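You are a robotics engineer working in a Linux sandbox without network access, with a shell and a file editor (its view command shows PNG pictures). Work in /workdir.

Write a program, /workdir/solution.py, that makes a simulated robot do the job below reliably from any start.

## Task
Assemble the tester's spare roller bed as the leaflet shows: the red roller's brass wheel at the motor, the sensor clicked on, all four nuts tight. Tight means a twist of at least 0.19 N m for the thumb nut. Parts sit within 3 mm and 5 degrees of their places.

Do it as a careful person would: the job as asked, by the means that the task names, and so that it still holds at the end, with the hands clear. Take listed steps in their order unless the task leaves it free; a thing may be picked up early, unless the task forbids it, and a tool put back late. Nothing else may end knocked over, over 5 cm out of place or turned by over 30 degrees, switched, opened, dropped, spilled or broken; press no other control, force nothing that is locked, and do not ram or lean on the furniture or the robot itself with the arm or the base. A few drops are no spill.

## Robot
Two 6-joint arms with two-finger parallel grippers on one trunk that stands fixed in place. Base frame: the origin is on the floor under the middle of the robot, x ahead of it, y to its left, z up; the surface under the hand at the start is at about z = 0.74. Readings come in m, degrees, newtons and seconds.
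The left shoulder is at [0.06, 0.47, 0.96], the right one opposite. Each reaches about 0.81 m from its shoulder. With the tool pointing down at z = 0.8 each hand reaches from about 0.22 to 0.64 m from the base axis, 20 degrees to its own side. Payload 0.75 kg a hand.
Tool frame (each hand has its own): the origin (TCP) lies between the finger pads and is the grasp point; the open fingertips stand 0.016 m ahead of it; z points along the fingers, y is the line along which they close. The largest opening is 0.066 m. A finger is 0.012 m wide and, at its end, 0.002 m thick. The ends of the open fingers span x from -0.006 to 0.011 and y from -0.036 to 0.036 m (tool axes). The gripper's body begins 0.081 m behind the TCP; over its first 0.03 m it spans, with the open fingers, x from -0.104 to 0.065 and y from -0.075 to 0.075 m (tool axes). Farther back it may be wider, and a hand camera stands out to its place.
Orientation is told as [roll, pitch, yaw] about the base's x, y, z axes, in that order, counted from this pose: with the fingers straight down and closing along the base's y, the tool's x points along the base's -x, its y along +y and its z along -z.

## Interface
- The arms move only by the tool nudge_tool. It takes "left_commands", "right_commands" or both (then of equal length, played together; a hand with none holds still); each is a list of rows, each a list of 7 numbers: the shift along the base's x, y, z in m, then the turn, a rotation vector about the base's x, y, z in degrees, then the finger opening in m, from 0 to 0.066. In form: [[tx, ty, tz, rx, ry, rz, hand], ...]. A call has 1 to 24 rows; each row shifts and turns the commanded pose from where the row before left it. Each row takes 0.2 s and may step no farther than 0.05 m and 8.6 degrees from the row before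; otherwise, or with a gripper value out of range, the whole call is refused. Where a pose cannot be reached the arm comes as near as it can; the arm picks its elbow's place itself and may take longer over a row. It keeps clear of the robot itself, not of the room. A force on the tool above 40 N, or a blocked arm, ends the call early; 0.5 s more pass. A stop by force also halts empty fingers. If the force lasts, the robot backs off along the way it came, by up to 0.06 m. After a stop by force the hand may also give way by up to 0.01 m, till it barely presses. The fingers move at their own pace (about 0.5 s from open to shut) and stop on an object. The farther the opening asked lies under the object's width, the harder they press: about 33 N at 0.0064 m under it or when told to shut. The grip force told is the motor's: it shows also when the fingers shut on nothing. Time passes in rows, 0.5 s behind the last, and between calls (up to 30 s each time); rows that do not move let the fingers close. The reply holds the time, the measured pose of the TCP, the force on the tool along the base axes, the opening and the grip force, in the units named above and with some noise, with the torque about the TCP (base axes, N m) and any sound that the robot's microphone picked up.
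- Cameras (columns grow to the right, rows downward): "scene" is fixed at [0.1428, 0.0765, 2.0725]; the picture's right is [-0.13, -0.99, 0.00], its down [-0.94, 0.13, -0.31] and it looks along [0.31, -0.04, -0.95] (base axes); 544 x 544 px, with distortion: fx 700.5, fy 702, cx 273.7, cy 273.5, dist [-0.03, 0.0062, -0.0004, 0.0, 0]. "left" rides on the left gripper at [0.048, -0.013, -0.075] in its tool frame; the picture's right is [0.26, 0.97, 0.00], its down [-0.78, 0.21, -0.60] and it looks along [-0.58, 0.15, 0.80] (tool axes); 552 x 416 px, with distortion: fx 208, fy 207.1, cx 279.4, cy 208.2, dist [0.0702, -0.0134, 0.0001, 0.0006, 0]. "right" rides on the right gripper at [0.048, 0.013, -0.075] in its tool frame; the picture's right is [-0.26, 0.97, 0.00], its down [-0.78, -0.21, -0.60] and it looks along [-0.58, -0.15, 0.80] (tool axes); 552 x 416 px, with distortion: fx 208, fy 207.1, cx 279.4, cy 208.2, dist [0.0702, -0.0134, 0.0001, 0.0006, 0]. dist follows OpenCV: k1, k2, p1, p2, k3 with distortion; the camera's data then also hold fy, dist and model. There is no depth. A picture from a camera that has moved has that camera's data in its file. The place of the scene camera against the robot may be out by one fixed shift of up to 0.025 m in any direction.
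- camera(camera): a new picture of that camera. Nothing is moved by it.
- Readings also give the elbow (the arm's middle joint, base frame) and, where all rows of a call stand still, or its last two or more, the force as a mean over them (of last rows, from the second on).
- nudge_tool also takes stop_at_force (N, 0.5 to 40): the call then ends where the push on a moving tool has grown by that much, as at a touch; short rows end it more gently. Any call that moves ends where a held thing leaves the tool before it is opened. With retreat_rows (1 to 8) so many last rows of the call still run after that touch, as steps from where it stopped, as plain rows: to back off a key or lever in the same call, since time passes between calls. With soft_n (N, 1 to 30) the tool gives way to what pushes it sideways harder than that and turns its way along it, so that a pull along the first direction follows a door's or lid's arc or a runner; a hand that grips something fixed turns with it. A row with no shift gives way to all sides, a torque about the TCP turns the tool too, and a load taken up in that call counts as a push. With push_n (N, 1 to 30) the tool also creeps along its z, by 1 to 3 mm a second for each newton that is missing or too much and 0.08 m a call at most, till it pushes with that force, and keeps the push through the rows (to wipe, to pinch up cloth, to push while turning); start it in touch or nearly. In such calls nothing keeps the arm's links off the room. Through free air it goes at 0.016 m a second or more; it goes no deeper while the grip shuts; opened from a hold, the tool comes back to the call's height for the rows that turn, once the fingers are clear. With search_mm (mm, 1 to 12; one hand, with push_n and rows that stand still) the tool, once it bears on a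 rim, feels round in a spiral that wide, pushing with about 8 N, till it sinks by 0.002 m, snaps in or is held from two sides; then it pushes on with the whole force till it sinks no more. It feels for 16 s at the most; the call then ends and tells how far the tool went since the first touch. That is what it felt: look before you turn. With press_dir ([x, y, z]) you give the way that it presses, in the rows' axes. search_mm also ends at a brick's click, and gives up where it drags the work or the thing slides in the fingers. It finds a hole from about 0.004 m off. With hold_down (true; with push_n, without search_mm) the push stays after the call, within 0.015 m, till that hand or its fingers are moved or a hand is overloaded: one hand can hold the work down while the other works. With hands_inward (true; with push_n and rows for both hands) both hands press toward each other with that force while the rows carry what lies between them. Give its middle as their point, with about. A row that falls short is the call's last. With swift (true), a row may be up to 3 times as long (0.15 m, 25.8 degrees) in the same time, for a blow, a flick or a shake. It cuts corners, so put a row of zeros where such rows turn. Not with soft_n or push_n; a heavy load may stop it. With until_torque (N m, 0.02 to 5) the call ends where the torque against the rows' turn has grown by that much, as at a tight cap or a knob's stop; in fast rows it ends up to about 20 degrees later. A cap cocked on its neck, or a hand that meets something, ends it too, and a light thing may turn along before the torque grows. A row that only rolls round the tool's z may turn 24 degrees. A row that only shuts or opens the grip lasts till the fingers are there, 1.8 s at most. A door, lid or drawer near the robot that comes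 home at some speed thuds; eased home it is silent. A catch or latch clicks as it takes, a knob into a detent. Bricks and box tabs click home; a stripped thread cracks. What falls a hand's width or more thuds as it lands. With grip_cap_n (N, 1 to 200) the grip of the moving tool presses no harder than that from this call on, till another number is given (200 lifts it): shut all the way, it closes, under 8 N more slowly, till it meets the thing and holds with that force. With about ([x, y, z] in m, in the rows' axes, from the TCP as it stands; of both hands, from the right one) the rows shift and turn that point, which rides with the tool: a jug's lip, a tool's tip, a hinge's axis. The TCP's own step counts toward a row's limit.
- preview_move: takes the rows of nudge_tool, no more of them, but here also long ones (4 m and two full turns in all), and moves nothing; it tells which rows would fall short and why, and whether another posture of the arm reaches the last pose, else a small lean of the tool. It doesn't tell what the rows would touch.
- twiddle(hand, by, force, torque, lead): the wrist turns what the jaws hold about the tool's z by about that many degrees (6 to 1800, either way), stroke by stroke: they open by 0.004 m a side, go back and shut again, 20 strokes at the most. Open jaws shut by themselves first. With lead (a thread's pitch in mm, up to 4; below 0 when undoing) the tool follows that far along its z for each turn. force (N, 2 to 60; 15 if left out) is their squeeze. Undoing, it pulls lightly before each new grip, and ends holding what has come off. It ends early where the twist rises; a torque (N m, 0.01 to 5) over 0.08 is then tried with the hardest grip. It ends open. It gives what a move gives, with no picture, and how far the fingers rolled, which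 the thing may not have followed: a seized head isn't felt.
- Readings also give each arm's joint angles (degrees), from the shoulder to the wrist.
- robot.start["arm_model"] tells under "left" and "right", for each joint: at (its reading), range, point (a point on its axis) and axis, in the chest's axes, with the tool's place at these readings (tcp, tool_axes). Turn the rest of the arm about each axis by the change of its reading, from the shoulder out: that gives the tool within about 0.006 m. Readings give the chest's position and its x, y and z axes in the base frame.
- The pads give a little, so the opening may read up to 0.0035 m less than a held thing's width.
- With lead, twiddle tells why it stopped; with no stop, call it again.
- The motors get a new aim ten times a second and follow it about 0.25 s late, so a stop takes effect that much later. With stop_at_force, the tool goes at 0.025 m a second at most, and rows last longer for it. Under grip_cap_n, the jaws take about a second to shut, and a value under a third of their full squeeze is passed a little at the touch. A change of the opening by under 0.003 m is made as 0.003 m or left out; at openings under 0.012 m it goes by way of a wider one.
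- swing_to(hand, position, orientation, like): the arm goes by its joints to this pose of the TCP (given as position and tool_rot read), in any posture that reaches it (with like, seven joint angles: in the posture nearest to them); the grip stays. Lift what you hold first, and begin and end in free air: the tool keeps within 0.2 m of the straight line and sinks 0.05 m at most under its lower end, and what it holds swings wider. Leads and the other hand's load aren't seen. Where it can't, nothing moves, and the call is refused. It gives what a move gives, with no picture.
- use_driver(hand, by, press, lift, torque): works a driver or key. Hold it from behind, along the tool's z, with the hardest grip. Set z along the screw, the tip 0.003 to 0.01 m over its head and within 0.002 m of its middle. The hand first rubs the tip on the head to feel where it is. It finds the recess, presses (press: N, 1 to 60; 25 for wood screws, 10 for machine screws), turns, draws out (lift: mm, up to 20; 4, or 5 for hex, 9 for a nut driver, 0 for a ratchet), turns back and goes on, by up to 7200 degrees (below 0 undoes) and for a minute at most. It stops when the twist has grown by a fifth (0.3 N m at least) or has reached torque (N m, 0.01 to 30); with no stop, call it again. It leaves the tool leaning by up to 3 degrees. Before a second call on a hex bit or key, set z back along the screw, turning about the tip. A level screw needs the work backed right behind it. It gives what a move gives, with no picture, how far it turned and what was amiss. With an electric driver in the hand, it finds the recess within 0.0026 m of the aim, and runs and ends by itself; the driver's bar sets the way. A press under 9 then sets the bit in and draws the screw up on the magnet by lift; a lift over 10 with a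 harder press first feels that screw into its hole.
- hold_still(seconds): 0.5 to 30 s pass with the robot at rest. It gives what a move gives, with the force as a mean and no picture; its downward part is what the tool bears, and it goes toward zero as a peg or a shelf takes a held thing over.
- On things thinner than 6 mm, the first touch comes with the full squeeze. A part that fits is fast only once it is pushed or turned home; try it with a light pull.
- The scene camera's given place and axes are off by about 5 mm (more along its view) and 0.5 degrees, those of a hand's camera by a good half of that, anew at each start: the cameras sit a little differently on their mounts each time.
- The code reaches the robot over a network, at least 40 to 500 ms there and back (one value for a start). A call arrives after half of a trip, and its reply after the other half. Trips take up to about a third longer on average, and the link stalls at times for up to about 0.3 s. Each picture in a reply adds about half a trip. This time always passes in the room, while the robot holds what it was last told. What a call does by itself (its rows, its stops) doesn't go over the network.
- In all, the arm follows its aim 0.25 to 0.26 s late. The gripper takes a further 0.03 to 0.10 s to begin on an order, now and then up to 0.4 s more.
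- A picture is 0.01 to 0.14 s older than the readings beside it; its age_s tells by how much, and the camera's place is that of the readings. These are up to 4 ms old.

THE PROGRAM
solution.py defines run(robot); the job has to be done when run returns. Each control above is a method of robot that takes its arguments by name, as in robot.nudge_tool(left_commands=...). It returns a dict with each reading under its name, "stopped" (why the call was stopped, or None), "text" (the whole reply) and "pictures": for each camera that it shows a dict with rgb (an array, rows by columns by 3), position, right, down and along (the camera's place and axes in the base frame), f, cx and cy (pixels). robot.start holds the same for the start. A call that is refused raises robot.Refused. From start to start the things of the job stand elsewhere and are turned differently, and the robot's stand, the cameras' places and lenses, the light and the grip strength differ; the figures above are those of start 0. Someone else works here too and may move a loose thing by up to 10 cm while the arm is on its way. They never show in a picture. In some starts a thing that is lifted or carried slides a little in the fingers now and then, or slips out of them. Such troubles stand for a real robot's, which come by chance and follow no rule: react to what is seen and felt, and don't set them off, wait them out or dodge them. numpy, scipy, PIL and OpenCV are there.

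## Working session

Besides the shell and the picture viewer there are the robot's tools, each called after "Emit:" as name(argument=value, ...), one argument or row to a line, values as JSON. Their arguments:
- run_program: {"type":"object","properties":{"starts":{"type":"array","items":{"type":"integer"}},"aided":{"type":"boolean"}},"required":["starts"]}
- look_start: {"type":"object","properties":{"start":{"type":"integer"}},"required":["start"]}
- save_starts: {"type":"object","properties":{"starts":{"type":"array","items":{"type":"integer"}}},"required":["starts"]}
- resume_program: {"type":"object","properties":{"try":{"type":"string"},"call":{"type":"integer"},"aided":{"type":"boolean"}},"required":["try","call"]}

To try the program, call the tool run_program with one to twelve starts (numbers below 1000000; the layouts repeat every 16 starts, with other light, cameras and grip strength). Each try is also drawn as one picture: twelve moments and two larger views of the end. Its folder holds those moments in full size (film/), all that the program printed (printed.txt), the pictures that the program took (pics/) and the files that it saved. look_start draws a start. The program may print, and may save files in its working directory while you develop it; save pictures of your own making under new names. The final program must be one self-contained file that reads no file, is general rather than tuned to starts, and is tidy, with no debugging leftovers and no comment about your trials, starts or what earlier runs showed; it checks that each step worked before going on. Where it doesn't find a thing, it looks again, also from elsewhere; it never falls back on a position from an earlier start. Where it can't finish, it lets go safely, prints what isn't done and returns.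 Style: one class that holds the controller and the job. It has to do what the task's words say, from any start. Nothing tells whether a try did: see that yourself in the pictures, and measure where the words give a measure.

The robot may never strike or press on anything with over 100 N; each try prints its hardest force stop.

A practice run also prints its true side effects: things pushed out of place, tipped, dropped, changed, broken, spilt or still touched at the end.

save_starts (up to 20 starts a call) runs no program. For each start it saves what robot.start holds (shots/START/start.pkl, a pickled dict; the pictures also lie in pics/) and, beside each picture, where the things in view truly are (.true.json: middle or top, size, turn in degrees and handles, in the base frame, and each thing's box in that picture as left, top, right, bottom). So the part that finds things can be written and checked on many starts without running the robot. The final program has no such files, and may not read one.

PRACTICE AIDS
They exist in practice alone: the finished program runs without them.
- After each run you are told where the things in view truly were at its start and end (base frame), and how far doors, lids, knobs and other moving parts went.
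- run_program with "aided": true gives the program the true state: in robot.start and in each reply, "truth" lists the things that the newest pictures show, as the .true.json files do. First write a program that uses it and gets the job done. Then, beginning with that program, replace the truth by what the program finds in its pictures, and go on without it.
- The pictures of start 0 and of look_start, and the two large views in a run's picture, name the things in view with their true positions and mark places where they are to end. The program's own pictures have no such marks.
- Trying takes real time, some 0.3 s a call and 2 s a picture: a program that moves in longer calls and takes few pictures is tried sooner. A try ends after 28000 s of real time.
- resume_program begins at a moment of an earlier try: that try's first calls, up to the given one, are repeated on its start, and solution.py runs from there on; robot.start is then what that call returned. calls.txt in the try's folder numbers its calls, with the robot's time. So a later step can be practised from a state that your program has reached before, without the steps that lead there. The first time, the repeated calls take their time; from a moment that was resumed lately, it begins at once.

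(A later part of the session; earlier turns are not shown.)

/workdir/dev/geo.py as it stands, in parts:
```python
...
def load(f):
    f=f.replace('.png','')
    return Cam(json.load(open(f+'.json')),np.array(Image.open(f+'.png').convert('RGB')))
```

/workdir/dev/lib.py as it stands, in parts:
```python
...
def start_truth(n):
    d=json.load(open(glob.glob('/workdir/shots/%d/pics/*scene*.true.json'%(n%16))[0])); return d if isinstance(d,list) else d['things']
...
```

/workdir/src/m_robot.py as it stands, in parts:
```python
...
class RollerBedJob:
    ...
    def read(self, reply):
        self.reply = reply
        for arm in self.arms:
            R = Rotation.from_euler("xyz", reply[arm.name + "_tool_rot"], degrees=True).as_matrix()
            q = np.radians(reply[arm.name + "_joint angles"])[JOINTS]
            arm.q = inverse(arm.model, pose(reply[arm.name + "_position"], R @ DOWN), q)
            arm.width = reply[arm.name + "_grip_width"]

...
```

```bash
cd /workdir && cat src/n_pull.py src/o_handle.py
```

```text
    # Pulling the frame within reach

    def study_frame(self, arm):
        """Looks at the frame from three sides, which shows how the arm's readings are off."""
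        self.park(but=arm)
        seen = 0
        for height, swing in ((0.16, 0), (0.12, 0.8), (0.1, -0.8)):
            middle = self.bed()[:3, 3]
            outward = heading(middle - arm.shoulder)
            point = middle + yawed(outward + swing / 2) @ (-0.07, 0, height)
            self.travel(arm, self.leaning(arm, point, outward + swing))
            seen += self.sight_frame(self.look(arm)) is not None
        if seen < 2:
            raise Setback("the frame isn't where it was seen")

    def obstacles(self, but=None):
        parts = [carry(part.T, part.kind.shape.points) for part in self.parts if part is not but]
        return np.vstack([*parts, self.trays, UP])

    def unhandiness(self, spots):
        """How far (mm) the places on the frame are out of easy reach, for rows of x, y, yaw."""
        def placed(points):
            flat = np.array(points)[:, :2] @ (1, 1j)
            return (spots[:, :2] @ (1, 1j))[:, None] + np.exp(1j * spots[:, 2:]) * flat

        def beyond(arm, points, reach):
            return (abs(placed(points) - arm.shoulder[:2] @ (1, 1j)) - reach).clip(0) / MM

        left, right = (beyond(arm, STUDS, 0.575) for arm in self.arms)
        near = (0.245 - placed(STUDS).real).clip(0) / MM
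        bars = beyond(self.right, STUDS * (0, 1, 1), 0.575)
        rollers = beyond(self.left, [(x * MM, 0) for x in NOTCHES], 0.585)
        middle = beyond(self.right, [(0, 0)], 0.575)
        return (np.c_[near, np.minimum(left, right), middle].sum(1)
                + 0.15 * bars.sum(1) + 0.08 * rollers.sum(1) + 0.02 * right.sum(1))

    def best_spot(self):
        """Where to pull the frame along a clear straight way, and what that gains."""
        here = self.state[BED]
        square = here[2] - wrap(here[2], np.pi / 2)
        spots = np.array(list(product(np.arange(0.3, 0.42, 0.01), np.arange(-0.08, 0.07, 0.005),
                                      square + np.radians([-6, 0, 6]))))
        points = self.obstacles()[:, :2] @ (1, 1j)
        points = points[abs(points - (here[:2] @ (1, 1j) + 0.35) / 2) < 0.32]
        cost = self.unhandiness(spots)
        for t in np.arange(0.125, 1.1, 0.125):
            way = here + t * (spots - here)
            local = (points - (way[:, :2] @ (1, 1j))[:, None]) * np.exp(-1j * way[:, 2:]) - 0.0185j
            outside = np.maximum(abs(local.real) - 0.114, abs(local.imag) - 0.0956)
            cost += 0.3 * (10 - outside.min(1, initial=1) / MM).clip(0)
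        return spots[cost.argmin()], self.unhandiness(here[None])[0] - cost.min()

    def take_frame(self):
        """Each hand grips one of the two nearest rail ends; returns the grips."""
        bed = self.bed()
        teeth = sorted(STUDS * (0.945, 1, 0.32), key=lambda tooth: carry(bed, tooth)[0])[:2]
        teeth = np.array(sorted(teeth, key=lambda tooth: -carry(bed, tooth)[1]))
        width = 0.016 if teeth[0, 1] == teeth[1, 1] else 0.0345
        if teeth[:, 1].min() > 0:
            teeth[:, 0] = teeth[:, 0].clip(-0.05)  # clear of the motor
        across, grips = np.degrees(heading(teeth[0] - teeth[1])), []
        for arm, tooth in zip(self.arms, teeth):
            options = [pose(tooth) @ grip_at(-2, across + 90 * (arm.side - 1), lean)
                       for lean in range(22, 46, 2)]
            grip = next((G for G in options if self.reaches(arm, bed @ G, (0, 0.04))), None)
            if grip is None:
                raise Setback("the frame is out of reach")
            arm.opening = width + 0.011
            self.travel(arm, pose(UP * 0.045) @ bed @ grip)
            goal = self.see_frame(arm) @ grip
            self.settle(arm, pose(UP * 0.025) @ goal)
            self.move(arm, goal, step=0.015)
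            self.settle(arm, goal, within=2.5 * MM)
            grips.append(grip)
        for arm in self.arms:
            self.grip(arm, 0)
        if any(abs(arm.width - width) > 3 * MM for arm in self.arms):
            raise Setback("the frame isn't in the fingers")
        return grips

    def clear_of_trunk(self, arm, q):
        T = forward(arm.model, q)[0]
        lack = max(0, TRUNK_FRONT + 0.006 - carry(T, GRIPPER_BODY)[:, 0].min())
        return inverse(arm.model, pose((lack, 0, 0)) @ T, q)

    def pull_frame(self, spot):
        start = self.state[BED].copy()
        grips = self.take_frame()
        held = [inv(self.bed()) @ self.tool(arm) for arm in self.arms]
        widths = [arm.width for arm in self.arms]
        way = unit((spot - start) * (1, 1, 0))
        change = spot + 0.012 * way - start
        shares = np.r_[0, np.linspace(0, 1, int(np.linalg.norm(change[:2]) / 0.025) + 4)]
        aims = {}
        for arm, grip in zip(self.arms, held):
            goals = [pose((x, y, PLATE_TOP), yawed(yaw)) @ grip
                     for x, y, yaw in start + np.outer(shares, change)]
            path = np.array([self.joints_for(arm, goal) for goal in goals]) + arm.sag
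            # The waist is the softest joint: it has to lead for the pull to be straight.
            sideways = np.cross(unit(goals[0][:3, 3] - arm.shoulder), way)[2]
            path[:, 0] -= arm.side * np.radians(5) * sideways
            aims[arm.name] = [self.clear_of_trunk(arm, q) for q in path]
        self.send(aims)
        self.send({arm.name: np.array([arm.q + arm.sag]) for arm in self.arms})
        ends = [carry(self.tool(arm), (0, 0, 0.016)) for arm in self.arms]
        teeth = [carry(grip, (0, 0, 0.016)) for grip in held]
        yaw = heading(ends[0] - ends[1]) - heading(teeth[0] - teeth[1])
        middle = np.mean(ends, 0) - yawed(yaw) @ np.mean(teeth, 0)
        self.state[BED] = middle[0], middle[1], yaw
        self.loosen_frame(8, 3)
        for arm, width in zip(self.arms, widths):
            self.grip(arm, width + 0.011)
        self.park()

    def see_frame(self, arm):
        bed = self.sight_frame(self.look(arm))
        if bed is None:
            raise Setback("the frame isn't where it was seen")
        return bed

    def bring_frame_near(self):
        for _ in range(3):
            spot, gain = self.best_spot()
            if gain < 6:
                return
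            self.park()
            self.pull_frame(spot)
            self.find_frame()

    # Picking up and putting down

    def sight_part(self, view, part, guesses, mm, tilt):
        """Updates a part's pose with the best fit near any of the guesses."""
        near = [other for other in self.parts
                if other is not part and np.linalg.norm((other.T - part.T)[:3, 3]) < 0.12]
        fits = [search(view, part.kind.shape, inv(view.T) @ T, spread(mm, tilt),
                       [(other.kind.shape, inv(T) @ other.T) for other in near]) for T in guesses]
        fit = max(fits, key=evidence)
        if fit.score < 0.5 or fit.support < 15:
            self.misses.append((part.kind, part.footing))
            raise Setback(f"the {part.kind.name} isn't where it was seen")
        part.T = view.T @ fit.T

    def sight_held(self, view):
        arm, part = view.arm, view.arm.held
        doubt = spread((2, 0.3, 2), (0.5, 3, 1), about=inv(part.in_hand) @ pose((0, 0, 0.01)))
        fit = search(view, part.kind.shape, inv(arm.mount) @ part.in_hand, doubt)
        if fit.score < 0.45:
            raise Setback(f"the {part.kind.name} doesn't sit in the hand as it should")
        part.in_hand = arm.mount @ fit.T

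    def check_wheel(self, view):
        """Makes sure that the held red roller has its wheel at the expected end."""
        held = inv(view.arm.mount) @ view.arm.held.in_hand
        expected, reverse = (evidence(refine(view, DRIVE_ROLLER.shape, T, T, spread(0.5, 0.2)))
                             for T in (held, held @ turned(180)))
        if reverse > expected + 3:
            raise Setback("the red roller is the other way round")
        return expected, reverse

    def crowding(self, goal, opening, obstacles):
        """How much nearer than 6 mm the open fingers or the gripper's body come to something."""
        x, y, z = carry(inv(goal), obstacles).T / MM
        half = opening / MM / 2
        fingers = np.max([abs(x - 2) - 10, half - abs(y), abs(y) - half - 9 + 0.43 * z, z - 17], 0)
        body = np.max([abs(x + 12) - 92, abs(y) - 75, z + 75], 0)
        table = (carry(goal, GRIPPER_BODY)[:, 2].min() - TABLE) / MM - 20
        return max(0, 6 - min(fingers.min(), body.min(), table))

    def best_seat(self, arm, seats, grip):
        """Among equal seats on the frame, the handiest for this grip, and its cost."""
        costs = [self.awkwardness(arm, self.bed() @ seat @ grip, (0, 0.03)) for seat in seats]
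        return seats[np.argmin(costs)], min(costs)

    def choose_grip(self, part, grips, seats=None):
        """The handiest arm and grip to take a part with, and to seat it with; None if there is none."""
        obstacles, options = self.obstacles(but=part), []
        for arm, grip in product(self.arms, grips):
            goal = part.T @ grip
            if goal[2, 2] < -0.7:
                options.append((self.awkwardness(arm, goal, (0, 0.03)) + 15 * goal[2, 1] ** 2, arm, grip))
        best, lowest = None, 30
        for cost, arm, grip in sorted(options, key=lambda option: option[0]):
            if cost < lowest:
                opening = width_in(part.kind.shape, grip) + part.kind.gape
                cost += self.crowding(part.T @ grip, opening, obstacles)
            if cost < lowest and seats:
                cost += self.best_seat(arm, seats, grip)[1]
            if cost < lowest:
                best, lowest = (arm, grip), cost
        return best

    def hover(self, part, seats):
        """Brings a hand over a part; returns it, its grip, and whether that grip can seat the part."""
        direct = self.choose_grip(part, part.kind.grips, seats)
        choice = direct or self.choose_grip(part, part.kind.rough_grips)
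        if not choice:
            self.misses.append((part.kind, part.footing))
            raise Setback(f"the {part.kind.name} is out of reach")
        arm, grip = choice
        self.park(but=arm)
        arm.opening = WIDE_OPEN
        self.travel(arm, self.raised(arm, part.T @ grip, part.T[2, 3] + 0.075))
        return arm, grip, direct is not None

    def pick(self, arm, part, grip):
        kind = part.kind
        width = width_in(kind.shape, grip)
        self.sight_part(self.look(arm), part, [part.T], 3, kind.tilt)
        arm.opening = width + kind.gape
        self.move(arm, self.raised(arm, part.T @ grip @ pose((0, 0, -0.03)), 0))
        self.sight_part(self.look(arm), part, [part.T], 1.5, np.minimum(kind.tilt, 2))
        goal = part.T @ grip
        self.move(arm, goal, step=0.015)
        self.settle(arm, goal, within=1.2 * MM, tries=3)
        self.grip(arm, 0)
        if not width / 2 < arm.width < width + 3 * MM:
            raise Setback(f"the {kind.name} wasn't gripped")
        part.in_hand = inv(self.tool(arm)) @ part.T
        part.in_hand[1, 3] = inv(grip)[1, 3]
        arm.held = part
        self.move(arm, self.raised(arm, self.tool(arm), goal[2, 3] + 0.04), step=0.015)

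    def free_place(self, arm):
        """The tool's pose that lays the held part on a clear and handy piece of the table."""
        part, options = arm.held, []
        corners = carry(part.in_hand, np.vstack(part.kind.shape.solids))
        tips = np.array(list(product((-0.006, 0.009), (-arm.width / 2 - 0.007, arm.width / 2 + 0.007), [0.016])))
        obstacles = np.r_[self.obstacles(but=part), carry(self.bed(), FRAME.shape.points[::4])][:, :2]
        spots = np.array(list(product(np.arange(0.26, 0.5, 0.02), arm.side * np.arange(0.1, 0.44, 0.02))))
        for (rest, cost), yaw in product(part.kind.rests, range(0, 360, 30)):
            goal = turned(yaw) @ rest @ inv(part.in_hand)
            held, body = carry(goal, np.r_[corners, tips]), carry(goal, GRIPPER_BODY)
            floor = min(held[:, 2].min(), body[:, 2].min() - 0.012)
            drop = held[:len(corners), 2].min() - floor
            footprint = np.r_[held, body[body[:, 2] < floor + 0.08]][:, :2]
            sides = ConvexHull(footprint).equations
            beyond = (obstacles @ sides[:, :2].T + sides[:, 2]) - (spots @ sides[:, :2].T)[:, None]
            room = np.min([beyond.max(2).min(1), spots[:, 0] + held[:, 0].min() - 0.17,
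                           0.52 - abs(spots[:, 1]) - abs(held[:, 1]).max()], 0)
            distance = np.linalg.norm(spots - arm.shoulder[:2], axis=1)
            costs = 300 * (0.035 - room).clip(0) + 10 * abs(distance - 0.4)
            goal = pose((*spots[costs.argmin()], TABLE - floor)) @ goal
            if goal[2, 2] < -0.5:
                options.append((cost + costs.min() + 300 * drop + self.awkwardness(arm, goal, (0, 0.05)), goal))
        cost, goal = min(options, key=lambda option: option[0], default=(np.inf, None))
        if cost == np.inf:
            raise Setback(f"there is no place to lay the {part.kind.name} down")
        return goal

    def set_down(self, arm):
        goal = self.free_place(arm)
        self.travel(arm, pose(UP * 0.025) @ goal)
        self.settle(arm, pose(UP * 0.015) @ goal, within=3 * MM)
        self.move(arm, goal, step=0.005, free=False)
        self.let_go(arm)

    def let_go(self, arm):
        self.press(arm, 0)
        arm.held = None
        self.grip(arm, arm.width + 0.008)
        self.move(arm, self.raised(arm, self.tool(arm) @ pose((0, 0, -0.03)), 0), step=0.01)

    # Fitting the parts

    def aim_at(self, arm, seat):
        """Looks at the held part and the frame; returns the tool's pose that seats the part."""
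        view = self.look(arm)
        self.sight_held(view)
        bed = self.sight_frame(view)
        if bed is None:
            raise Setback("the frame isn't where it was seen")
        return bed @ seat @ inv(arm.held.in_hand)

    def approaches(self, arm, seat, mouth):
        """Again and again lines the held part up over the mouth of its seat, later a little aside."""
        self.settle(arm, pose(UP * (mouth + 0.007)) @ self.aim_at(arm, seat), within=3 * MM)
        for attempt in range(10):
            aside = yawed(2.4 * attempt) @ (1.2 * MM * (attempt > 2), 0, 0)
            goal = pose(aside) @ self.aim_at(arm, seat)
            above = pose(UP * (mouth + 0.004)) @ goal
            self.settle(arm, above, within=0.8 * MM)
            yield goal
            self.move(arm, pose(UP * 0.002) @ above, step=0.004, free=False)
        raise Setback(f"the {arm.held.kind.name} won't go on")

    def lower(self, arm, goal, height):
        """Lowers the held part to this height over its seat; whether it got there."""
        self.move(arm, pose(UP * (height - 0.003)) @ goal, step=0.004, free=False)
        return gap(goal, self.tool(arm))[2] < height + 0.004

    def looks_seated(self, arm, seat):
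        return gap(self.aim_at(arm, seat), self.tool(arm))[2] < 0.004

    def holds_fast(self, arm):
        """Tries the held part with a light pull."""
        here = self.tool(arm)
        self.move(arm, pose(UP * 0.006) @ here, step=0.003, free=False)
        return gap(here, self.tool(arm))[2] < 0.0025

    def click_sensor(self, arm, seat):
        for goal in self.approaches(arm, seat, 0.008):
            if self.lower(arm, goal, 0.001):
                for force in (25, 32):
                    self.press(arm, 8, 16, 22, force, force, force)
                    if "snap" in self.reply["text"]:
                        return
                if self.holds_fast(arm):
                    return

    def lay_roller(self, arm, seat):
        for goal in self.approaches(arm, seat, 0.014):
            if self.lower(arm, goal, 0) and self.looks_seated(arm, seat):
                return

    def lay_bar(self, arm, seat):
        for goal in self.approaches(arm, seat, 0.02):
            if self.lower(arm, goal, 0.011) and self.lower(arm, goal, 0) and self.looks_seated(arm, seat):
                return

    def start_nut(self, arm, seat):
        for goal in self.approaches(arm, seat, 0):
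            self.lower(arm, goal, -0.001)
            stud = pose(carry(goal, arm.held.in_hand[:3, 3]))
            self.move(arm, *(stud @ pose(UP * -0.003) @ turned(-angle) @ inv(stud) @ goal
                             for angle in (8, 16, 24)), free=False)
            if self.holds_fast(arm):
                return

    def fit_part(self, kind, seat):
        seats = [seat @ T for T in kind.alike]
        for _ in range(4):
            part = self.find(kind)
            view = self.look(self.hover(part, seats)[0])
            self.sight_part(view, part, [part.footing @ stance for stance in kind.stances], (6, 6, 5), kind.tilt)
            arm, grip, direct = self.hover(part, seats)
            self.pick(arm, part, grip)
            if direct:
                break
            self.set_down(arm)
            self.survey()
        else:
            raise Setback(f"the {kind.name} can't be gripped so that it fits")
        view = self.look(arm)
        self.sight_held(view)
        if kind is DRIVE_ROLLER:
            self.check_wheel(view)
        part.seat = self.best_seat(arm, seats, inv(part.in_hand))[0]
        self.travel(arm, self.raised(arm, self.bed() @ part.seat @ inv(part.in_hand), PLATE_TOP + 0.085))
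        methods = {SENSOR.name: self.click_sensor, BAR.name: self.lay_bar, NUT.name: self.start_nut}
        methods.get(kind.name, self.lay_roller)(arm, part.seat)
        part.turned = 0
        self.parts = [other for other in self.parts if other is not part]
        self.fitted.append(part)
        self.let_go(arm)
```

```bash
cd /workdir && cat src/p_nuts.py; cat dev/hook.py; cat dev/lib.py; cat dev/ed.py; cat dev/lg.sh
```

```text
    # Screwing the nuts down

    def twist_on(self, arm):
        return self.reply[arm.name + "_ft_torque"][2]

    def take_nut(self, arm, nut, tool):
        """Centres the upright tool on a nut that is on its stud, and grips it."""
        sunk = min(0.5 + THREAD_PITCH * nut.turned / 360, STUD_TOP - RAIL_TOP - BAR_HEIGHT)
        view = self.look(arm)
        guess = inv(view.T) @ self.bed() @ pose(UP * -sunk * MM) @ nut.seat
        fit = search(view, NUT.shape, guess, spread((3, 3, 1), (0.5, 0.5, 0.01)))
        if fit.score < 0.45:
            raise Setback("the nut doesn't show on its stud")
        goal = pose((view.T @ fit.T)[:3, 3]) @ grip_at(-11, np.degrees(heading(-tool[:3, 0])))
        if gap(goal, self.tool(arm))[2] > 0.01:
            self.settle(arm, pose(UP * 0.02) @ goal)
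        self.settle(arm, goal, within=1.2 * MM)
        self.grip(arm, 0)
        if not 0.02 < arm.width < 0.028:
            raise Setback("the nut wasn't gripped")
        self.press(arm, 0)

    def run_nut(self, arm, nut):
        """One long stroke, slower near the seat; whether the nut came up against something."""
        pieces = 1 if nut.turned + STROKE < SLOW_FROM else 2
        for _ in range(pieces):
            before = arm.q[5]
            step = 23 if nut.turned + STROKE / pieces < SLOW_FROM else 8
            free = self.roll(arm, STROKE / pieces, step, until_torque=0.15)
            nut.turned += abs(np.degrees(arm.q[5] - before))
            if not free or self.twist_on(arm) > 0.2:
                return True
        return False

    def wring_nut(self, arm):
        """Turns on in small steps until the nut is tight or the pads slip; returns the highest twist."""
        highest = 0
        for _ in range(8):
            self.roll(arm, 4, step=2)
            highest = max(highest, self.twist_on(arm))
            if highest > FULL_TWIST:
                break
        return highest

    def screw_down(self, nut):
        top = (self.bed() @ nut.seat)[:3, 3]
        arm = min(self.arms, key=lambda arm: np.linalg.norm(top - arm.shoulder))
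        above = pose(top + UP * 0.03) @ grip_at(-11, np.degrees(heading(top - arm.shoulder)) + STROKE / 2)
        if self.stretch(arm, above) > WRIST_REACH + 0.01:
            raise Setback("the nut is out of reach")
        self.park(but=arm)
        arm.opening = NUT_GAPE
        self.travel(arm, above)
        snug, twists = False, []
        for _ in range(20):
            self.take_nut(arm, nut, above)
            if snug:
                twists.append(self.wring_nut(arm))
                snug = twists[-1] > 0.17
            else:
                snug = self.run_nut(arm, nut)
            self.grip(arm, NUT_GAPE)
            if max(twists, default=0) > FULL_TWIST or sum(t > SURE_TWIST for t in twists) > 2:
                self.move(arm, pose(UP * 0.03) @ self.tool(arm), step=0.01)
                return
            self.roll(arm, arm.side * np.degrees(arm.aim[5]) - STROKE / 2)
        raise Setback("the nut doesn't get tight")

    # The job

    def recover(self):
        """Puts away what a hand holds, withdraws, and looks at everything anew."""
        for arm in self.arms:
            self.grip(arm, arm.opening)
            if arm.held and arm.width > 0.005:
                self.move(arm, self.raised(arm, self.tool(arm), TRAVEL_HEIGHT), step=0.01)
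                self.set_down(arm)
            arm.held = None
            if arm.opening == 0:
                self.grip(arm, min(arm.width + 0.008, WIDE_OPEN))
        self.park()

    def persist(self, step, *arguments):
        """Does a step; after a setback it starts afresh, a few times over."""
        for attempt in range(7):
            try:
                if attempt:
                    self.recover()
                    self.loosen_frame(3, 1)
                    self.find_frame()
                    self.survey()
                return step(*arguments)
            except (Setback, self.robot.Refused) as setback:
                reason = setback
        raise Setback(reason)

    def calibrate(self):
        for arm in self.arms:
            self.find_fingers(arm)
        self.find_frame()
        for arm in self.arms:
            self.study_frame(arm)
        self.find_frame()
        self.survey()

    def assemble(self):
        done = 0
        try:
            self.persist(self.calibrate)
            self.persist(self.bring_frame_near)
            for done, (kind, seat) in enumerate(LEAFLET):
                self.persist(lambda: len(self.fitted) > done or self.fit_part(kind, seat))
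                if kind is NUT:
                    self.persist(self.screw_down, self.fitted[-1])
            print("The roller bed is assembled.")
        except Setback as setback:
            print(f"Stopped: {setback}. Not done:", ", ".join(kind.name for kind, _ in LEAFLET[done:]))
        try:
            self.recover()
        except (Setback, self.robot.Refused) as setback:
            print(f"The hands aren't parked: {setback}.")


def run(robot):
    RollerBedJob(robot).assemble()
exec(open('/workdir/dev/lib.py').read())
import traceback
LOG=[]; WATCH=True
def say(*a):
    print(*a,file=open('log.txt','a'))
class Counted:
    def __init__(s,robot,n=0): s._r=robot; s.n=n; s.start=robot.start; s.Refused=robot.Refused; s.truth=[]; s.last=None
    def __getattr__(s,k):
        f=getattr(s._r,k)
        def g(**kw):
            t=time.time(); r=f(**kw); s.n+=1; s.last=r; print(s.n,k,'%.2f'%t,'%.2f'%(time.time()-t),r.get('time'),file=open('times.txt','a'))
            if r.get('truth'): s.truth=r['truth']
            if 'JOB' in globals() and hasattr(JOB,'state'): pickle.dump((s.n,k,kw,{a:b for a,b in r.items() if a not in('pictures','text')},[(a.aim,a.sag) for a in JOB.arms],JOB.state,[f.name for f in traceback.extract_stack() if f.filename=='all.py']),open('calls.pkl','ab'))
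            if r.get('stopped') and 'torque grew' not in r['stopped']: say(s.n,'STOPPED',r['stopped'][:110])
            for l in r.get('text','').splitlines():
                if k!='camera' and not l.startswith(('time','left_','right_','chest','left joints','right joints','stopped','stops so far')): say(s.n,'TEXT',l[:200])
            return r
        return g
_search=search
def N(): return JOB.robot.n if 'JOB' in globals() else 0
def search(view,shape,guess,doubt,others=(),**k):
    t=time.time(); fit=_search(view,shape,guess,doubt,others,**k)
    i=len(LOG); LOG.append(1)
    say(N(),'   fit%d'%i,getattr(shape,'name','fingers'),'score %.2f sup %.0f'%(fit.score,fit.support),mmdeg(untwist(inv(guess)@fit.T)))
    os.makedirs('fits',exist_ok=True)
    d={k:v for k,v in vars(view).items() if k not in('image','arm','rgb','free')}
    d['rgb']=cv2.imencode('.jpg',view.rgb,[1,95])[1]; d['free']=cv2.imencode('.png',view.free.astype(np.uint8))[1]
    nm=lambda s:getattr(s,'name',None) or s
    pickle.dump((d,nm(shape),guess,doubt,[(nm(s),T) for s,T in others],fit),open('fits/%03d.pkl'%i,'wb'))
    return fit
def truth_pose(o):
    T=pose(o['centre'],yawed(np.radians(o['yaw']))); n=o['name']
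    if 'frame' in n: T=T@pose((0,-0.0185,0)); T[2,3]=PLATE_TOP
    up={'speed sensor':0.0117,'thumb nut':0.0075,'clamp bar':0.0058}.get(n,0)
    return T@pose((0,-0.008*(n=='drive roller'),up))
class Pk(pickle.Pickler):
    def persistent_id(s,o):
        for n,k in KINDS.items():
            if o is k: return n
class Un(pickle.Unpickler):
    def persistent_load(s,n): return KINDS[n]
def checkpoint(job,name):
    r=job.robot; d=dict(vars(job)); d.pop('robot'); Pk(open('ck_%s.pkl'%name,'wb')).dump((d,r.n,r.truth))
def restore(robot,path):
    global JOB
    d,n,tr=Un(open(path,'rb')).load(); JOB=job=RollerBedJob.__new__(RollerBedJob); vars(job).update(d); job.robot=Counted(robot,n); job.robot.truth=tr; return job
def tell_truth(j,names=None):
    j.look(); tr=j.robot.truth; F=[truth_pose(o) for o in tr if 'frame' in o['name']]
    for o in tr:
        if F and o['name'] in KINDS and o['name']!='roller bed frame':
            p=carry(inv(F[0]),o['centre'])*1e3
            if abs(p[0])<130 and abs(p[1])<100 and (names is None or names in o['name']): say('   TRUE',o['name'],p,'yaw %.0f'%wrap(o['yaw']-np.degrees(heading(F[0][:3,0])),360),'tilt',o['tilt'])
def watch(name,before=None,after=None):
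    f=getattr(RollerBedJob,name)
    def g(s,*a,**k):
        if before:
            m=before(s,*a,**k)
            if m is not None: say(N(),name,*m)
        try: r=f(s,*a,**k)
        except Setback as e:
            if not getattr(e,'told',0): e.told=1; say(N(),'SETBACK in',name,':',e)
            raise
        if after: say(N(),' ',name,'->',*after(s,r,*a,**k))
        return r
    setattr(RollerBedJob,name,g)
def _ck(s,tag): checkpoint(s,str(N())); return tag,'t%.0f'%s.reply['time']
def lean_of(T): return 'lean %.0f roll %.0f yaw %.0f'%(np.degrees(np.arccos(np.clip(-T[2,2],-1,1))),np.degrees(np.arcsin(T[2,1])),np.degrees(heading(-T[:3,0])))
watch('fit_part',lambda s,k,seat:_ck(s,'==== %s %s'%(k.name,seat[:2,3]*1e3)))
watch('screw_down',lambda s,n:_ck(s,'===='),lambda s,r,n:('turned %.0f'%n.turned,))
watch('bring_frame_near',lambda s:_ck(s,'===='),lambda s,r:(s.state[BED],'unhandy %.1f'%s.unhandiness(s.state[BED][None])[0]))
watch('calibrate',lambda s:('====',)); watch('recover',lambda s:_ck(s,''))
watch('best_spot',None,lambda s,r:(s.state[BED],r[0],'%.1f'%r[1])); watch('find_frame',None,lambda s,r:(s.state[BED],))
watch('spot_parts',None,lambda s,r,v,k:[v.arm.name if v.arm else 'scene']+['%s(%.0f %.0f %.2f)'%(p.kind.name[:1]+p.kind.name[-3:],*p.T[:2,3]*1e3,p.merit) for p in s.parts])
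watch('pick',lambda s,a,p,g:(a.name,p.T[:3,3]*1e3,'tilt %.0f'%np.degrees(np.arccos(min(1,p.T[2,2]))),lean_of(p.T@g)),lambda s,r,a,p,g:(a.width,mmdeg(untwist(g@p.in_hand))))
watch('free_place',None,lambda s,r,a:(r[:3,3],lean_of(r)))
watch('lower',None,lambda s,r,a,g,h:(r,mmdeg(gap(pose(UP*h)@g,s.tool(a))),lean_of(g),s.reply[a.name+'_force']))
watch('looks_seated',None,lambda s,r,*a:(r,)); watch('holds_fast',None,lambda s,r,*a:(r,))
watch('run_nut',None,lambda s,r,a,n:(a.name,r,'%.0f'%n.turned,a.width,s.twist_on(a))); watch('wring_nut',None,lambda s,r,a:(r,a.width))
for _n in('move','press','take_nut','take_frame','sight_part','sight_held','aim_at','hover','find'): watch(_n)
def run(robot):
    global JOB
    t=time.time(); JOB=j=RollerBedJob(Counted(robot)); j.assemble(); tell_truth(j); say('END t%.0f real %.0f cpu %.0f'%(j.reply['time'],time.time()-t,time.process_time()))
watch('check_wheel',None,lambda s,r,*a:(np.array(r),))
def load_calls(run):
    f=open('/workdir/runs/%s/calls.pkl'%run,'rb'); out=[]
    while True:
        try: out.append(Record(**dict(zip('n k kw r arms state stack'.split(),pickle.load(f)))))
        except EOFError: return out
import glob,pickle,json,time,sys,os
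from PIL import Image
SOURCE=''.join(open(_f).read() for _f in sorted(glob.glob('/workdir/src/[a-z]_*.py')))
import linecache; linecache.cache['all.py']=(len(SOURCE),None,SOURCE.splitlines(True),'all.py')
exec(compile(SOURCE,'all.py','exec'))
np.set_printoptions(precision=2,suppress=True,linewidth=200)
def mmdeg(x): return np.r_[np.asarray(x[:3])*1e3,np.degrees(x[3:])]
def overlay(view,items,scale=2,mask=True,gamma=0.75):
    im=(np.clip(view.rgb/230,0,1)**gamma*255).astype(np.uint8)
    im=cv2.resize(im,None,fx=scale,fy=scale,interpolation=cv2.INTER_CUBIC)
    if mask:
        m=cv2.resize(view.free.astype(np.uint8),None,fx=scale,fy=scale,interpolation=cv2.INTER_NEAREST)
        im[cv2.morphologyEx(m,cv2.MORPH_GRADIENT,np.ones((2,2),np.uint8))>0]=(255,255,0)
    for it in items:
        shape,T,col=it[:3]; others=it[3] if len(it)>3 else ()
        for p in in_picture(view,T,*visible_edges(shape,T,others))[1]:
            cv2.circle(im,tuple(np.rint(((p+.5)*scale-.5)*16).astype(int)),int(8*scale),col,-1,cv2.LINE_AA,4)
    return im
def sheet(ims,cols,out='/workdir/pics/a.png'):
    ims=list(ims); h=max(i.shape[0] for i in ims); w=max(i.shape[1] for i in ims)
    ims=[np.pad(i,((0,h-i.shape[0]),(0,w-i.shape[1]),(0,0))) for i in ims]
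    while len(ims)%cols: ims.append(np.zeros_like(ims[0]))
    Image.fromarray(np.vstack([np.hstack(ims[i:i+cols]) for i in range(0,len(ims),cols)])).save(out)
def load_picture(path):
    d=json.load(open(path[:-4]+'.json')); d['rgb']=np.array(Image.open(path).convert('RGB')); return d
KINDS={'speed sensor':SENSOR,'drive roller':DRIVE_ROLLER,'idle roller':IDLE_ROLLER,'clamp bar':BAR,'thumb nut':NUT,'roller bed frame':FRAME}
for _k in KINDS.values(): _k.shape.name=_k.name
def load_fit(run,i):
    d,shape,guess,doubt,others,fit=pickle.load(open('%s/fits/%03d.pkl'%(run,int(i)),'rb')); v=Record(**d); v.arm=None
    v.rgb=cv2.imdecode(v.rgb,1); v.free=cv2.imdecode(v.free,0)>0; v.image=cv2.GaussianBlur(np.sqrt(v.rgb.astype(np.float32)/255+0.02),(0,0),0.6)
    sh=lambda n:[k.shape for k in KINDS.values() if k.name==n][0] if isinstance(n,str) else n
    return v,sh(shape),guess,doubt,[(sh(s),T) for s,T in others],fit
import re
def start_truth(n):
    d=json.load(open(glob.glob('/workdir/shots/%d/pics/*scene*.true.json'%(n%16))[0])); return d if isinstance(d,list) else d['things']
def fit_lines(run):
    for l in open('/workdir/runs/%s/log.txt'%run):
        m=re.match(r'(\d+) +fit(\d+) (.*) score',l)
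        yield (int(m[1]),int(m[2]),m[3],l) if m else (None,None,None,l)
def sub(f,a,b):
    f='/workdir/src/'+f; s=open(f).read(); assert s.count(a)==1,(f,a,s.count(a)); open(f,'w').write(s.replace(a,b))
#!/bin/bash
# usage: lg.sh run from to [f]   (f: with fits)
awk -v a=$2 -v b=$3 '$1+0>=a && $1+0<=b' /workdir/runs/$1/log.txt | (if [ -z "$4" ]; then grep -v " fit[0-9]"; else cat; fi) | sed 's/hand out of reach, approached as far as the arm can//; s/(the readings are from after.*//; s/  */ /g' | cut -c1-${W:-190}
```

View /workdir/start0/pics/000_scene.png

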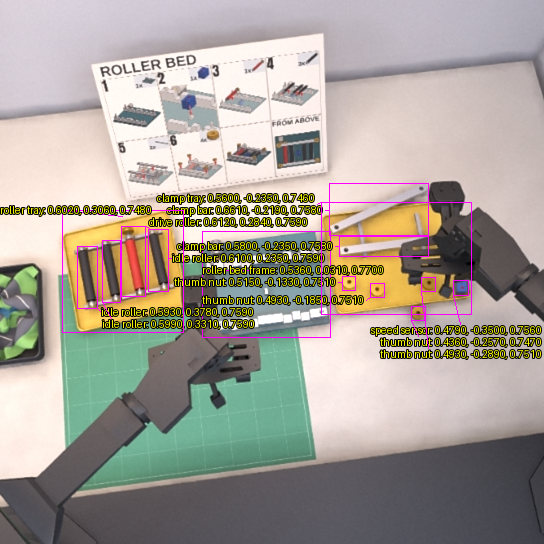

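```bash
cd /workdir && cp -r src dev/src_ctx6a && cat dev/t33.py dev/t34.py; cat dev/sf.py; nproc; ls runs | tail -20; python3 - <<'E'
exec(open('dev/lib.py').read())
for n in range(16):
    tr=start_truth(n)
    s=''
    for o in tr:
        if 'frame' in o['name'] or 'bar' in o['name']:
            s+=' %s(%.0f %.0f z%.0f y%.0f t%.0f)'%(o['name'][-5:],*np.array(o['centre'])*1e3,o['yaw'],o['tilt'])
    print(n,s)
E
```

```text
exec(open('/workdir/dev/lib.py').read())
out,model=pickle.load(open('runs/035_start2/probe.pkl','rb'))
D=[];free=[]
for P,n0,t,q in out:
    m=re.search(r"\(row (\d+): the arm would meet the robot's body; short by ([\d.]+) m and ([\d.]+)",t)
    if m and int(m[1])>n0:
        T=pose((float(m[2]),0,0))@P[int(m[1])]; D.append(T)
    elif 'every' in t: free.append(P[-1])
    elif not m: print(t[:30],t[t.find('('):][:100],n0)
pickle.dump((D,free),open('dev/trunk.pkl','wb'))
rows=[]
for T in D:
    b=carry(T,GRIPPER_BODY); w=carry(T,(0,0,-0.2)); k=b[:,0].argmin()
    rows.append((T[1,3],b[k,0],b[k,1],b[k,2],w[0],w[1],np.degrees(np.arccos(-T[2,2])),np.degrees(heading(-T[:3,0]))))
rows=np.array(sorted(rows)); 
for r in rows[::3]: print('y %.2f body %.3f %.2f %.2f wrist %.3f %.2f lean %.0f yaw %.0f'%tuple(r))
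print('free y',np.percentile([T[1,3] for T in free],[0,50,90,95,100]))
exec(open('/workdir/dev/lib.py').read())
from scipy.optimize import least_squares
D,free=pickle.load(open('dev/trunk.pkl','rb')); D=np.array([T for T in D if T[1,3]>-0.34]); print(len(D))
up=D[D[:,2,2]<-0.9999]
print([(int(np.degrees(heading(-T[:3,0]))),int(T[0,3]*1e3),int(T[1,3]*100),int(T[2,3]*100)) for T in sorted(up,key=lambda T:heading(-T[:3,0]))])
rng=np.random.default_rng(0)
def model(p,D): p=p.reshape(-1,4); return (D[:,0,:3]@p[:,:3].T+D[:,0,3:]-p[:,3]).min(1)
for K in (4,5,6):
    best=None
    for t in range(25):
        p0=np.array([(-0.06,0,-0.1,0.15),(0.06,0.01,-0.1,0.15),(0,0.05,-0.08,.15),(0,-0.05,-0.08,.15),(0,0,-0.2,0.16),(0,0,0,0.14)])[:K]+rng.normal(size=(K,4))*0.015
        r=least_squares(lambda p:np.r_[model(p,D),(p-p0.ravel())*0.01],p0.ravel(),loss='soft_l1',f_scale=0.003)
        if best is None or r.cost<best.cost: best=r
    e=model(best.x,D)*1e3; print(K,np.percentile(e,[0,5,25,50,75,95,100])); print((best.x.reshape(-1,4)*1e3).round())
for T,x in zip(D,e):
    if abs(x)>5: print('%.0f'%x,T[:3,3],'lean %.0f'%np.degrees(np.arccos(-T[2,2]*.99999)),T[0,:3])
exec(open('/workdir/dev/lib.py').read())
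# sf.py run:fit[+fit] ...   env B=x0,y0,x1,y1 crop (in picture px), Z zoom, C cols
ims=[]; z=float(os.environ.get('Z',2)); box=[int(x) for x in os.environ.get('B','0,0,552,544').split(',')]
run=None
for a in sys.argv[1:]:
    if ':' in a: run,a=a.split(':')
    items=[]; txt=''
    for k,i in enumerate(a.split('+')):
        v,shape,guess,doubt,others,fit=load_fit('/workdir/runs/'+run,i)
        if os.environ.get('G'): items.append((shape,guess,(0,200,255),others))
        items.append((shape,fit.T,[(255,0,0),(0,0,255)][k],others)); txt+=' %s %.2f %.0f'%(i,fit.score,fit.support)
    zz=int(np.ceil(z)); im=overlay(v,[] if os.environ.get('N') else items,zz,mask=not os.environ.get('N'))[box[1]*zz:box[3]*zz,box[0]*zz:box[2]*zz].copy()
    if zz!=z: im=cv2.resize(im,None,fx=z/zz,fy=z/zz,interpolation=cv2.INTER_AREA)
    cv2.putText(im,run[4:]+txt,(4,16),0,.55,(255,0,255),2); ims.append(im)
sheet(ims,int(os.environ.get('C',3)))
2
027_start2
028_start2
029_start2
032_start2
033_start1
033_start12
033_start4
034_start0
034_start1
034_start10
034_start12
034_start13
034_start14
034_start15
034_start3
034_start4
034_start5
034_start7
034_start9
035_start2
0  frame(536 31 z770 y-90 t0) p bar(580 -235 z758 y-90 t0) p bar(661 -219 z758 y108 t0)
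1  frame(515 -9 z770 y-171 t0) p bar(530 -285 z758 y-90 t0) p bar(580 -285 z758 y-90 t0)
2  frame(430 48 z770 y-103 t0) p bar(530 -235 z758 y-90 t0) p bar(580 -235 z758 y-90 t0)
3  frame(502 1 z770 y-78 t0) p bar(580 -285 z758 y-90 t0) p bar(659 -161 z758 y-98 t0)
4  frame(573 27 z770 y5 t0) p bar(522 -264 z758 y-89 t0) p bar(625 -260 z756 y-112 t12)
5  frame(417 27 z770 y178 t0) p bar(524 -264 z758 y97 t0) p bar(580 -285 z758 y-90 t0)
6  frame(552 52 z770 y-81 t0) p bar(530 -235 z758 y-90 t0) p bar(580 -235 z758 y-90 t0)
7  frame(591 50 z770 y-102 t0) p bar(580 -235 z758 y-90 t0) p bar(642 -300 z758 y-99 t0)
8  frame(546 -16 z770 y3 t0) p bar(580 -285 z758 y-90 t0) p bar(630 -285 z758 y-90 t0)
9  frame(572 -105 z770 y-97 t0) p bar(580 -385 z758 y-90 t0) p bar(655 -367 z755 y90 t14)
10  frame(576 -51 z770 y17 t0) p bar(577 -447 z758 y-88 t0) p bar(670 -346 z757 y-72 t15)
11  frame(500 11 z770 y-91 t0) p bar(519 -244 z758 y-85 t0) p bar(580 -285 z758 y-90 t0)
12  frame(537 38 z770 y10 t0) p bar(517 -296 z758 y-75 t0) p bar(633 -231 z746 y87 t0)
13  frame(489 -4 z770 y-94 t0) p bar(415 -436 z748 y177 t90) p bar(619 -367 z757 y-125 t9)
14  frame(459 -50 z770 y-7 t0) p bar(527 -367 z758 y79 t0) p bar(606 -388 z758 y78 t0)
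15  frame(466 -52 z770 y86 t0) p bar(580 -335 z758 y-90 t0) p bar(675 -230 z748 y-92 t90)
```

```bash
cd /workdir && cat > dev/t35.py <<'E'
exec(open('/workdir/dev/lib.py').read())
from scipy.optimize import least_squares
D,free=pickle.load(open('dev/trunk.pkl','rb')); D=np.array([T for T in D if T[1,3]>-0.34]); print(len(D))
rng=np.random.default_rng(0)
def model(p,D):
    xf,zt=p[:2]; s=p[2:].reshape(-1,4)
    x=D[:,0,:3]@s[:,:3].T+D[:,0,3:]-xf; z=D[:,2,:3]@s[:,:3].T+D[:,2,3:]-zt
    return (np.hypot(x.clip(0),z.clip(0))+np.minimum(np.maximum(x,z),0)-s[:,3]).min(1)
for K in (3,4,5,6):
    best=None
    for t in range(40):
        s0=np.array([(-0.04,0,-0.1,0.06),(0.04,0.01,-0.1,0.06),(0,0.05,-0.08,.05),(0,-0.05,-0.08,.05),(0,0,-0.2,0.06),(0,0,0,0.03)])[:K]+rng.normal(size=(K,4))*0.015
        p0=np.r_[0.12+rng.normal()*0.01,rng.uniform(0.74,0.9),s0.ravel()]
        r=least_squares(lambda p:np.r_[model(p,D),(p-p0)*0.005],p0,loss='soft_l1',f_scale=0.003)
        if best is None or r.cost<best.cost: best=r
    e=model(best.x,D)*1e3; print(K,np.percentile(e,[0,5,25,50,75,95,100]),best.x[:2]*1e3); print((best.x[2:].reshape(-1,4)*1e3).round())
for T,x in zip(D,e):
    if abs(x)>5: print('%.0f'%x,T[:3,3],'lean %.0f'%np.degrees(np.arccos(-T[2,2]*.99999)),T[0,:3])
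E
python3 dev/t35.py; cat runs/035_start2/printed.txt | head -5; cat solution.py
```

```text
151
3 [-18.84  -7.65  -2.48  -0.18   2.73   7.91  25.49] [124.52 807.29]
[[ -17.  -18. -170.  141.]
 [   1.  -35.  -47.   87.]
 [   1.   39.  -57.   89.]]
4 [-8.82 -5.81 -2.43  0.07  2.42  7.52 40.01] [126.29 808.61]
[[ -28.  -45. -150.  116.]
 [   6.   35.  -88.   92.]
 [  -0.   37.  -46.   84.]
 [   1.  -34.  -46.   85.]]
5 [-9.73 -7.19 -1.93 -0.09  1.82  7.11 25.13] [154.59 819.4 ]
[[  -3.  -35.   -9.   42.]
 [   8.   30.  -95.   66.]
 [  -0.   37.  -49.   55.]
 [  23.  -53.  -45.   31.]
 [ -25.  -25. -145.   98.]]
6 [-25.23  -5.08  -1.81  -0.04   1.83   6.11  24.59] [118.13 803.55]
[[ -63.    4. -172.  119.]
 [  82.   15.  -87.   46.]
 [   6.   43.  -74.   94.]
 [   1.  -38.  -50.   94.]
 [ -26.   -7. -168.   41.]
 [  -1.   37.  -41.   90.]]
12 [0.27 0.06 0.77] lean 20 [-0.63  0.73  0.27]
6 [ 0.24 -0.09  0.8 ] lean 20 [ 0.81 -0.48  0.34]
7 [0.26 0.06 0.77] lean 30 [-0.53  0.84  0.09]
25 [ 0.22 -0.12  0.8 ] lean 45 [-0.17  0.71 -0.68]
7 [ 0.26 -0.08  0.77] lean 20 [-0.72  0.65  0.23]
5 [0.24 0.01 0.77] lean 30 [-0.64 -0.76 -0.08]
-25 [0.34 0.05 0.8 ] lean 45 [0.7  0.08 0.71]
-10 [ 0.24 -0.2   0.77] lean 0 [-0.03  1.    0.  ]
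6 [ 0.26 -0.19  0.77] lean 30 [ 0.49 -0.87  0.05]
13 [ 0.26 -0.25  0.77] lean 30 [-0.66  0.71  0.24]
-7 [ 0.24 -0.24  0.77] lean 0 [-0.05 -1.    0.  ]
19 [ 0.21 -0.31  0.87] lean 30 [0.22 0.93 0.29]
-5 [ 0.24 -0.18  0.77] lean 10 [-0.24  0.97 -0.08]
-5 [ 0.25 -0.3   0.8 ] lean 45 [-0.21 -0.95  0.22]
-9 [ 0.24 -0.29  0.77] lean 0 [-0.06  1.    0.  ]
5 [ 0.25 -0.3   0.8 ] lean 20 [ 0.7  -0.63  0.34]
5 [ 0.22 -0.12  0.8 ] lean 20 [-0.33 -0.9  -0.29]
8 [ 0.29 -0.13  0.77] lean 30 [ 0.68 -0.72  0.17]
5 [ 0.27 -0.22  0.77] lean 20 [ 0.34 -0.92  0.21]
6 [0.22 0.03 0.8 ] lean 45 [-0.23 -0.88 -0.42]
-7 [ 0.24 -0.28  0.77] lean 0 [-0.03 -1.    0.  ]
-7 [ 0.24 -0.29  0.77] lean 0 [-0.05 -1.    0.  ]
-8 [ 0.25 -0.3   0.77] lean 10 [-0.33 -0.93  0.15]
exec(open('/workdir/dev/hook.py').read())
def run(robot):
    j=RollerBedJob(robot); j.park(); arm=j.right; rng=np.random.default_rng(1); out=[]
    C=forward(arm.model,arm.aim)[0]
    for k in range(330):
        y=rng.uniform(-0.42,0.1); z=rng.choice([0.77,0.8,0.87]); lean=rng.choice([0,0,10,20,30,45]); d=rng.uniform(0,2*np.pi)
        if rng.random()<0.7: d=heading(np.array([0.25,y,0])-arm.shoulder)+rng.normal()*0.8
        yaw=heading(np.array([0.25,y,0])-arm.shoulder)+rng.uniform(-2.6,2.6)
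        R=turn(yawed(d)@(0,-np.radians(lean),0))@yawed(yaw)@DOWN
        A=pose((0.38,y,z),R)
        if not j.reaches(arm,A): A=pose((0.32,y,z),R)
        if not j.reaches(arm,A): continue
        path=j.route(arm,A,arm.aim,0.3); path=path[len(path)//4::max(1,len(path)//4)][:4]+[path[-1]]
        P=[C]+[forward(arm.model,q)[0] for q in path]; n0=len(P)-1
        P+=[pose((-0.0125*i,0,0))@P[-1] for i in range(1,19)]
        rows=[[*(g[:3]),*np.degrees(g[3:]),0.066] for g in (gap(a,b) for a,b in zip(P,P[1:]))]
        try: t=robot.preview_move(right_commands=np.array(rows).tolist())['text']
        except robot.Refused as e: t='REFUSED '+str(e)
        out.append((P,n0,t,path[-1]))
    pickle.dump((out,arm.model),open('probe.pkl','wb'))
```

```bash
cd /workdir && python3 - <<'E'
import json
print(open('runs/034_start14/printed.txt').read()[:600])
E
grep -n -B3 "frame isn't" runs/034_start14/log.txt | grep "frame score" | cut -c1-120; grep -n -B3 "frame isn't" runs/034_start4/log.txt | grep "frame score" | cut -c1-120; python3 - <<'E'
import pickle
d=pickle.load(open('/workdir/shots/0/start.pkl','rb'))
print(d['arm_model']['right']['range'])
E
```

```text
Stopped: the frame isn't where it was seen. Not done: thumb nut

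243-455    fit147 frame score 0.43 sup 130 [ 0.48 -0.83  0.09 -0.   -0.11 -0.02]
258-482    fit154 frame score 0.44 sup 224 [ 0.69 -1.19 -0.36 -0.01  0.01 -0.08]
337-709    fit194 frame score 0.31 sup 61 [ 0.03  0.43  0.49  0.11 -0.01  0.12]
352-734    fit201 frame score 0.44 sup 84 [-0.44  1.35  0.09  0.04  0.02 -0.09]
367-760    fit208 frame score 0.44 sup 85 [ 0.72  1.26  0.18  0.06  0.01 -0.01]
382-784    fit215 frame score 0.43 sup 84 [ 1.22  1.14  0.04  0.06 -0.02  0.04]
397-808    fit222 frame score 0.45 sup 92 [ 0.89  1.64  0.02  0.06  0.01 -0.15]
412-833    fit229 frame score 0.44 sup 87 [ 1.8   1.53  0.08  0.05 -0.01 -0.02]
460-965    fit253 frame score 0.40 sup 68 [ 0.58 -0.62  0.47  0.   -0.11 -0.03]
475-992    fit260 frame score 0.43 sup 73 [ 0.71  0.15  0.76  0.23 -0.06  0.03]
490-1021    fit267 frame score 0.40 sup 68 [ 1.06  0.22  0.59  0.21 -0.08  0.13]
505-1049    fit274 frame score 0.41 sup 63 [ 1.48  0.84  0.48  0.21 -0.08  0.08]
520-1077    fit281 frame score 0.43 sup 70 [ 1.8   1.48  0.51  0.17 -0.01 -0.09]
535-1106    fit288 frame score 0.40 sup 68 [ 1.39  0.73  0.48  0.17 -0.08  0.08]
550-1133    fit295 frame score 0.42 sup 71 [ 1.83  0.45  0.78  0.18 -0.13  0.26]
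124-216    fit79 frame score 0.69 sup 89 [-2.82  0.01 -0.05  0.05  0.34  0.34]
126-218    fit81 frame score 0.55 sup 28 [-0.78  1.12  0.57  0.08  0.05  0.16]
231-508    fit136 frame score 0.40 sup 73 [ 0.12 -0.34 -0.12 -0.09 -0.04  0.01]
246-534    fit143 frame score 0.39 sup 62 [ 0.34 -0.27  0.11  0.   -0.02 -0.22]
261-559    fit150 frame score 0.42 sup 73 [ 0.36 -0.41  0.03 -0.02 -0.03 -0.19]
[[-175.0, 175.0], [-104.0, 70.0], [0.0, 0.0], [2.0, 178.0], [-175.0, 175.0], [-105.0, 126.0], [-175.0, 175.0]]
```

```bash
cd /workdir && Z=1.5 C=2 B=0,0,552,416 python3 dev/sf.py 034_start14:147 194 222 274 034_start4:81 143
```

```text
(no output)
```

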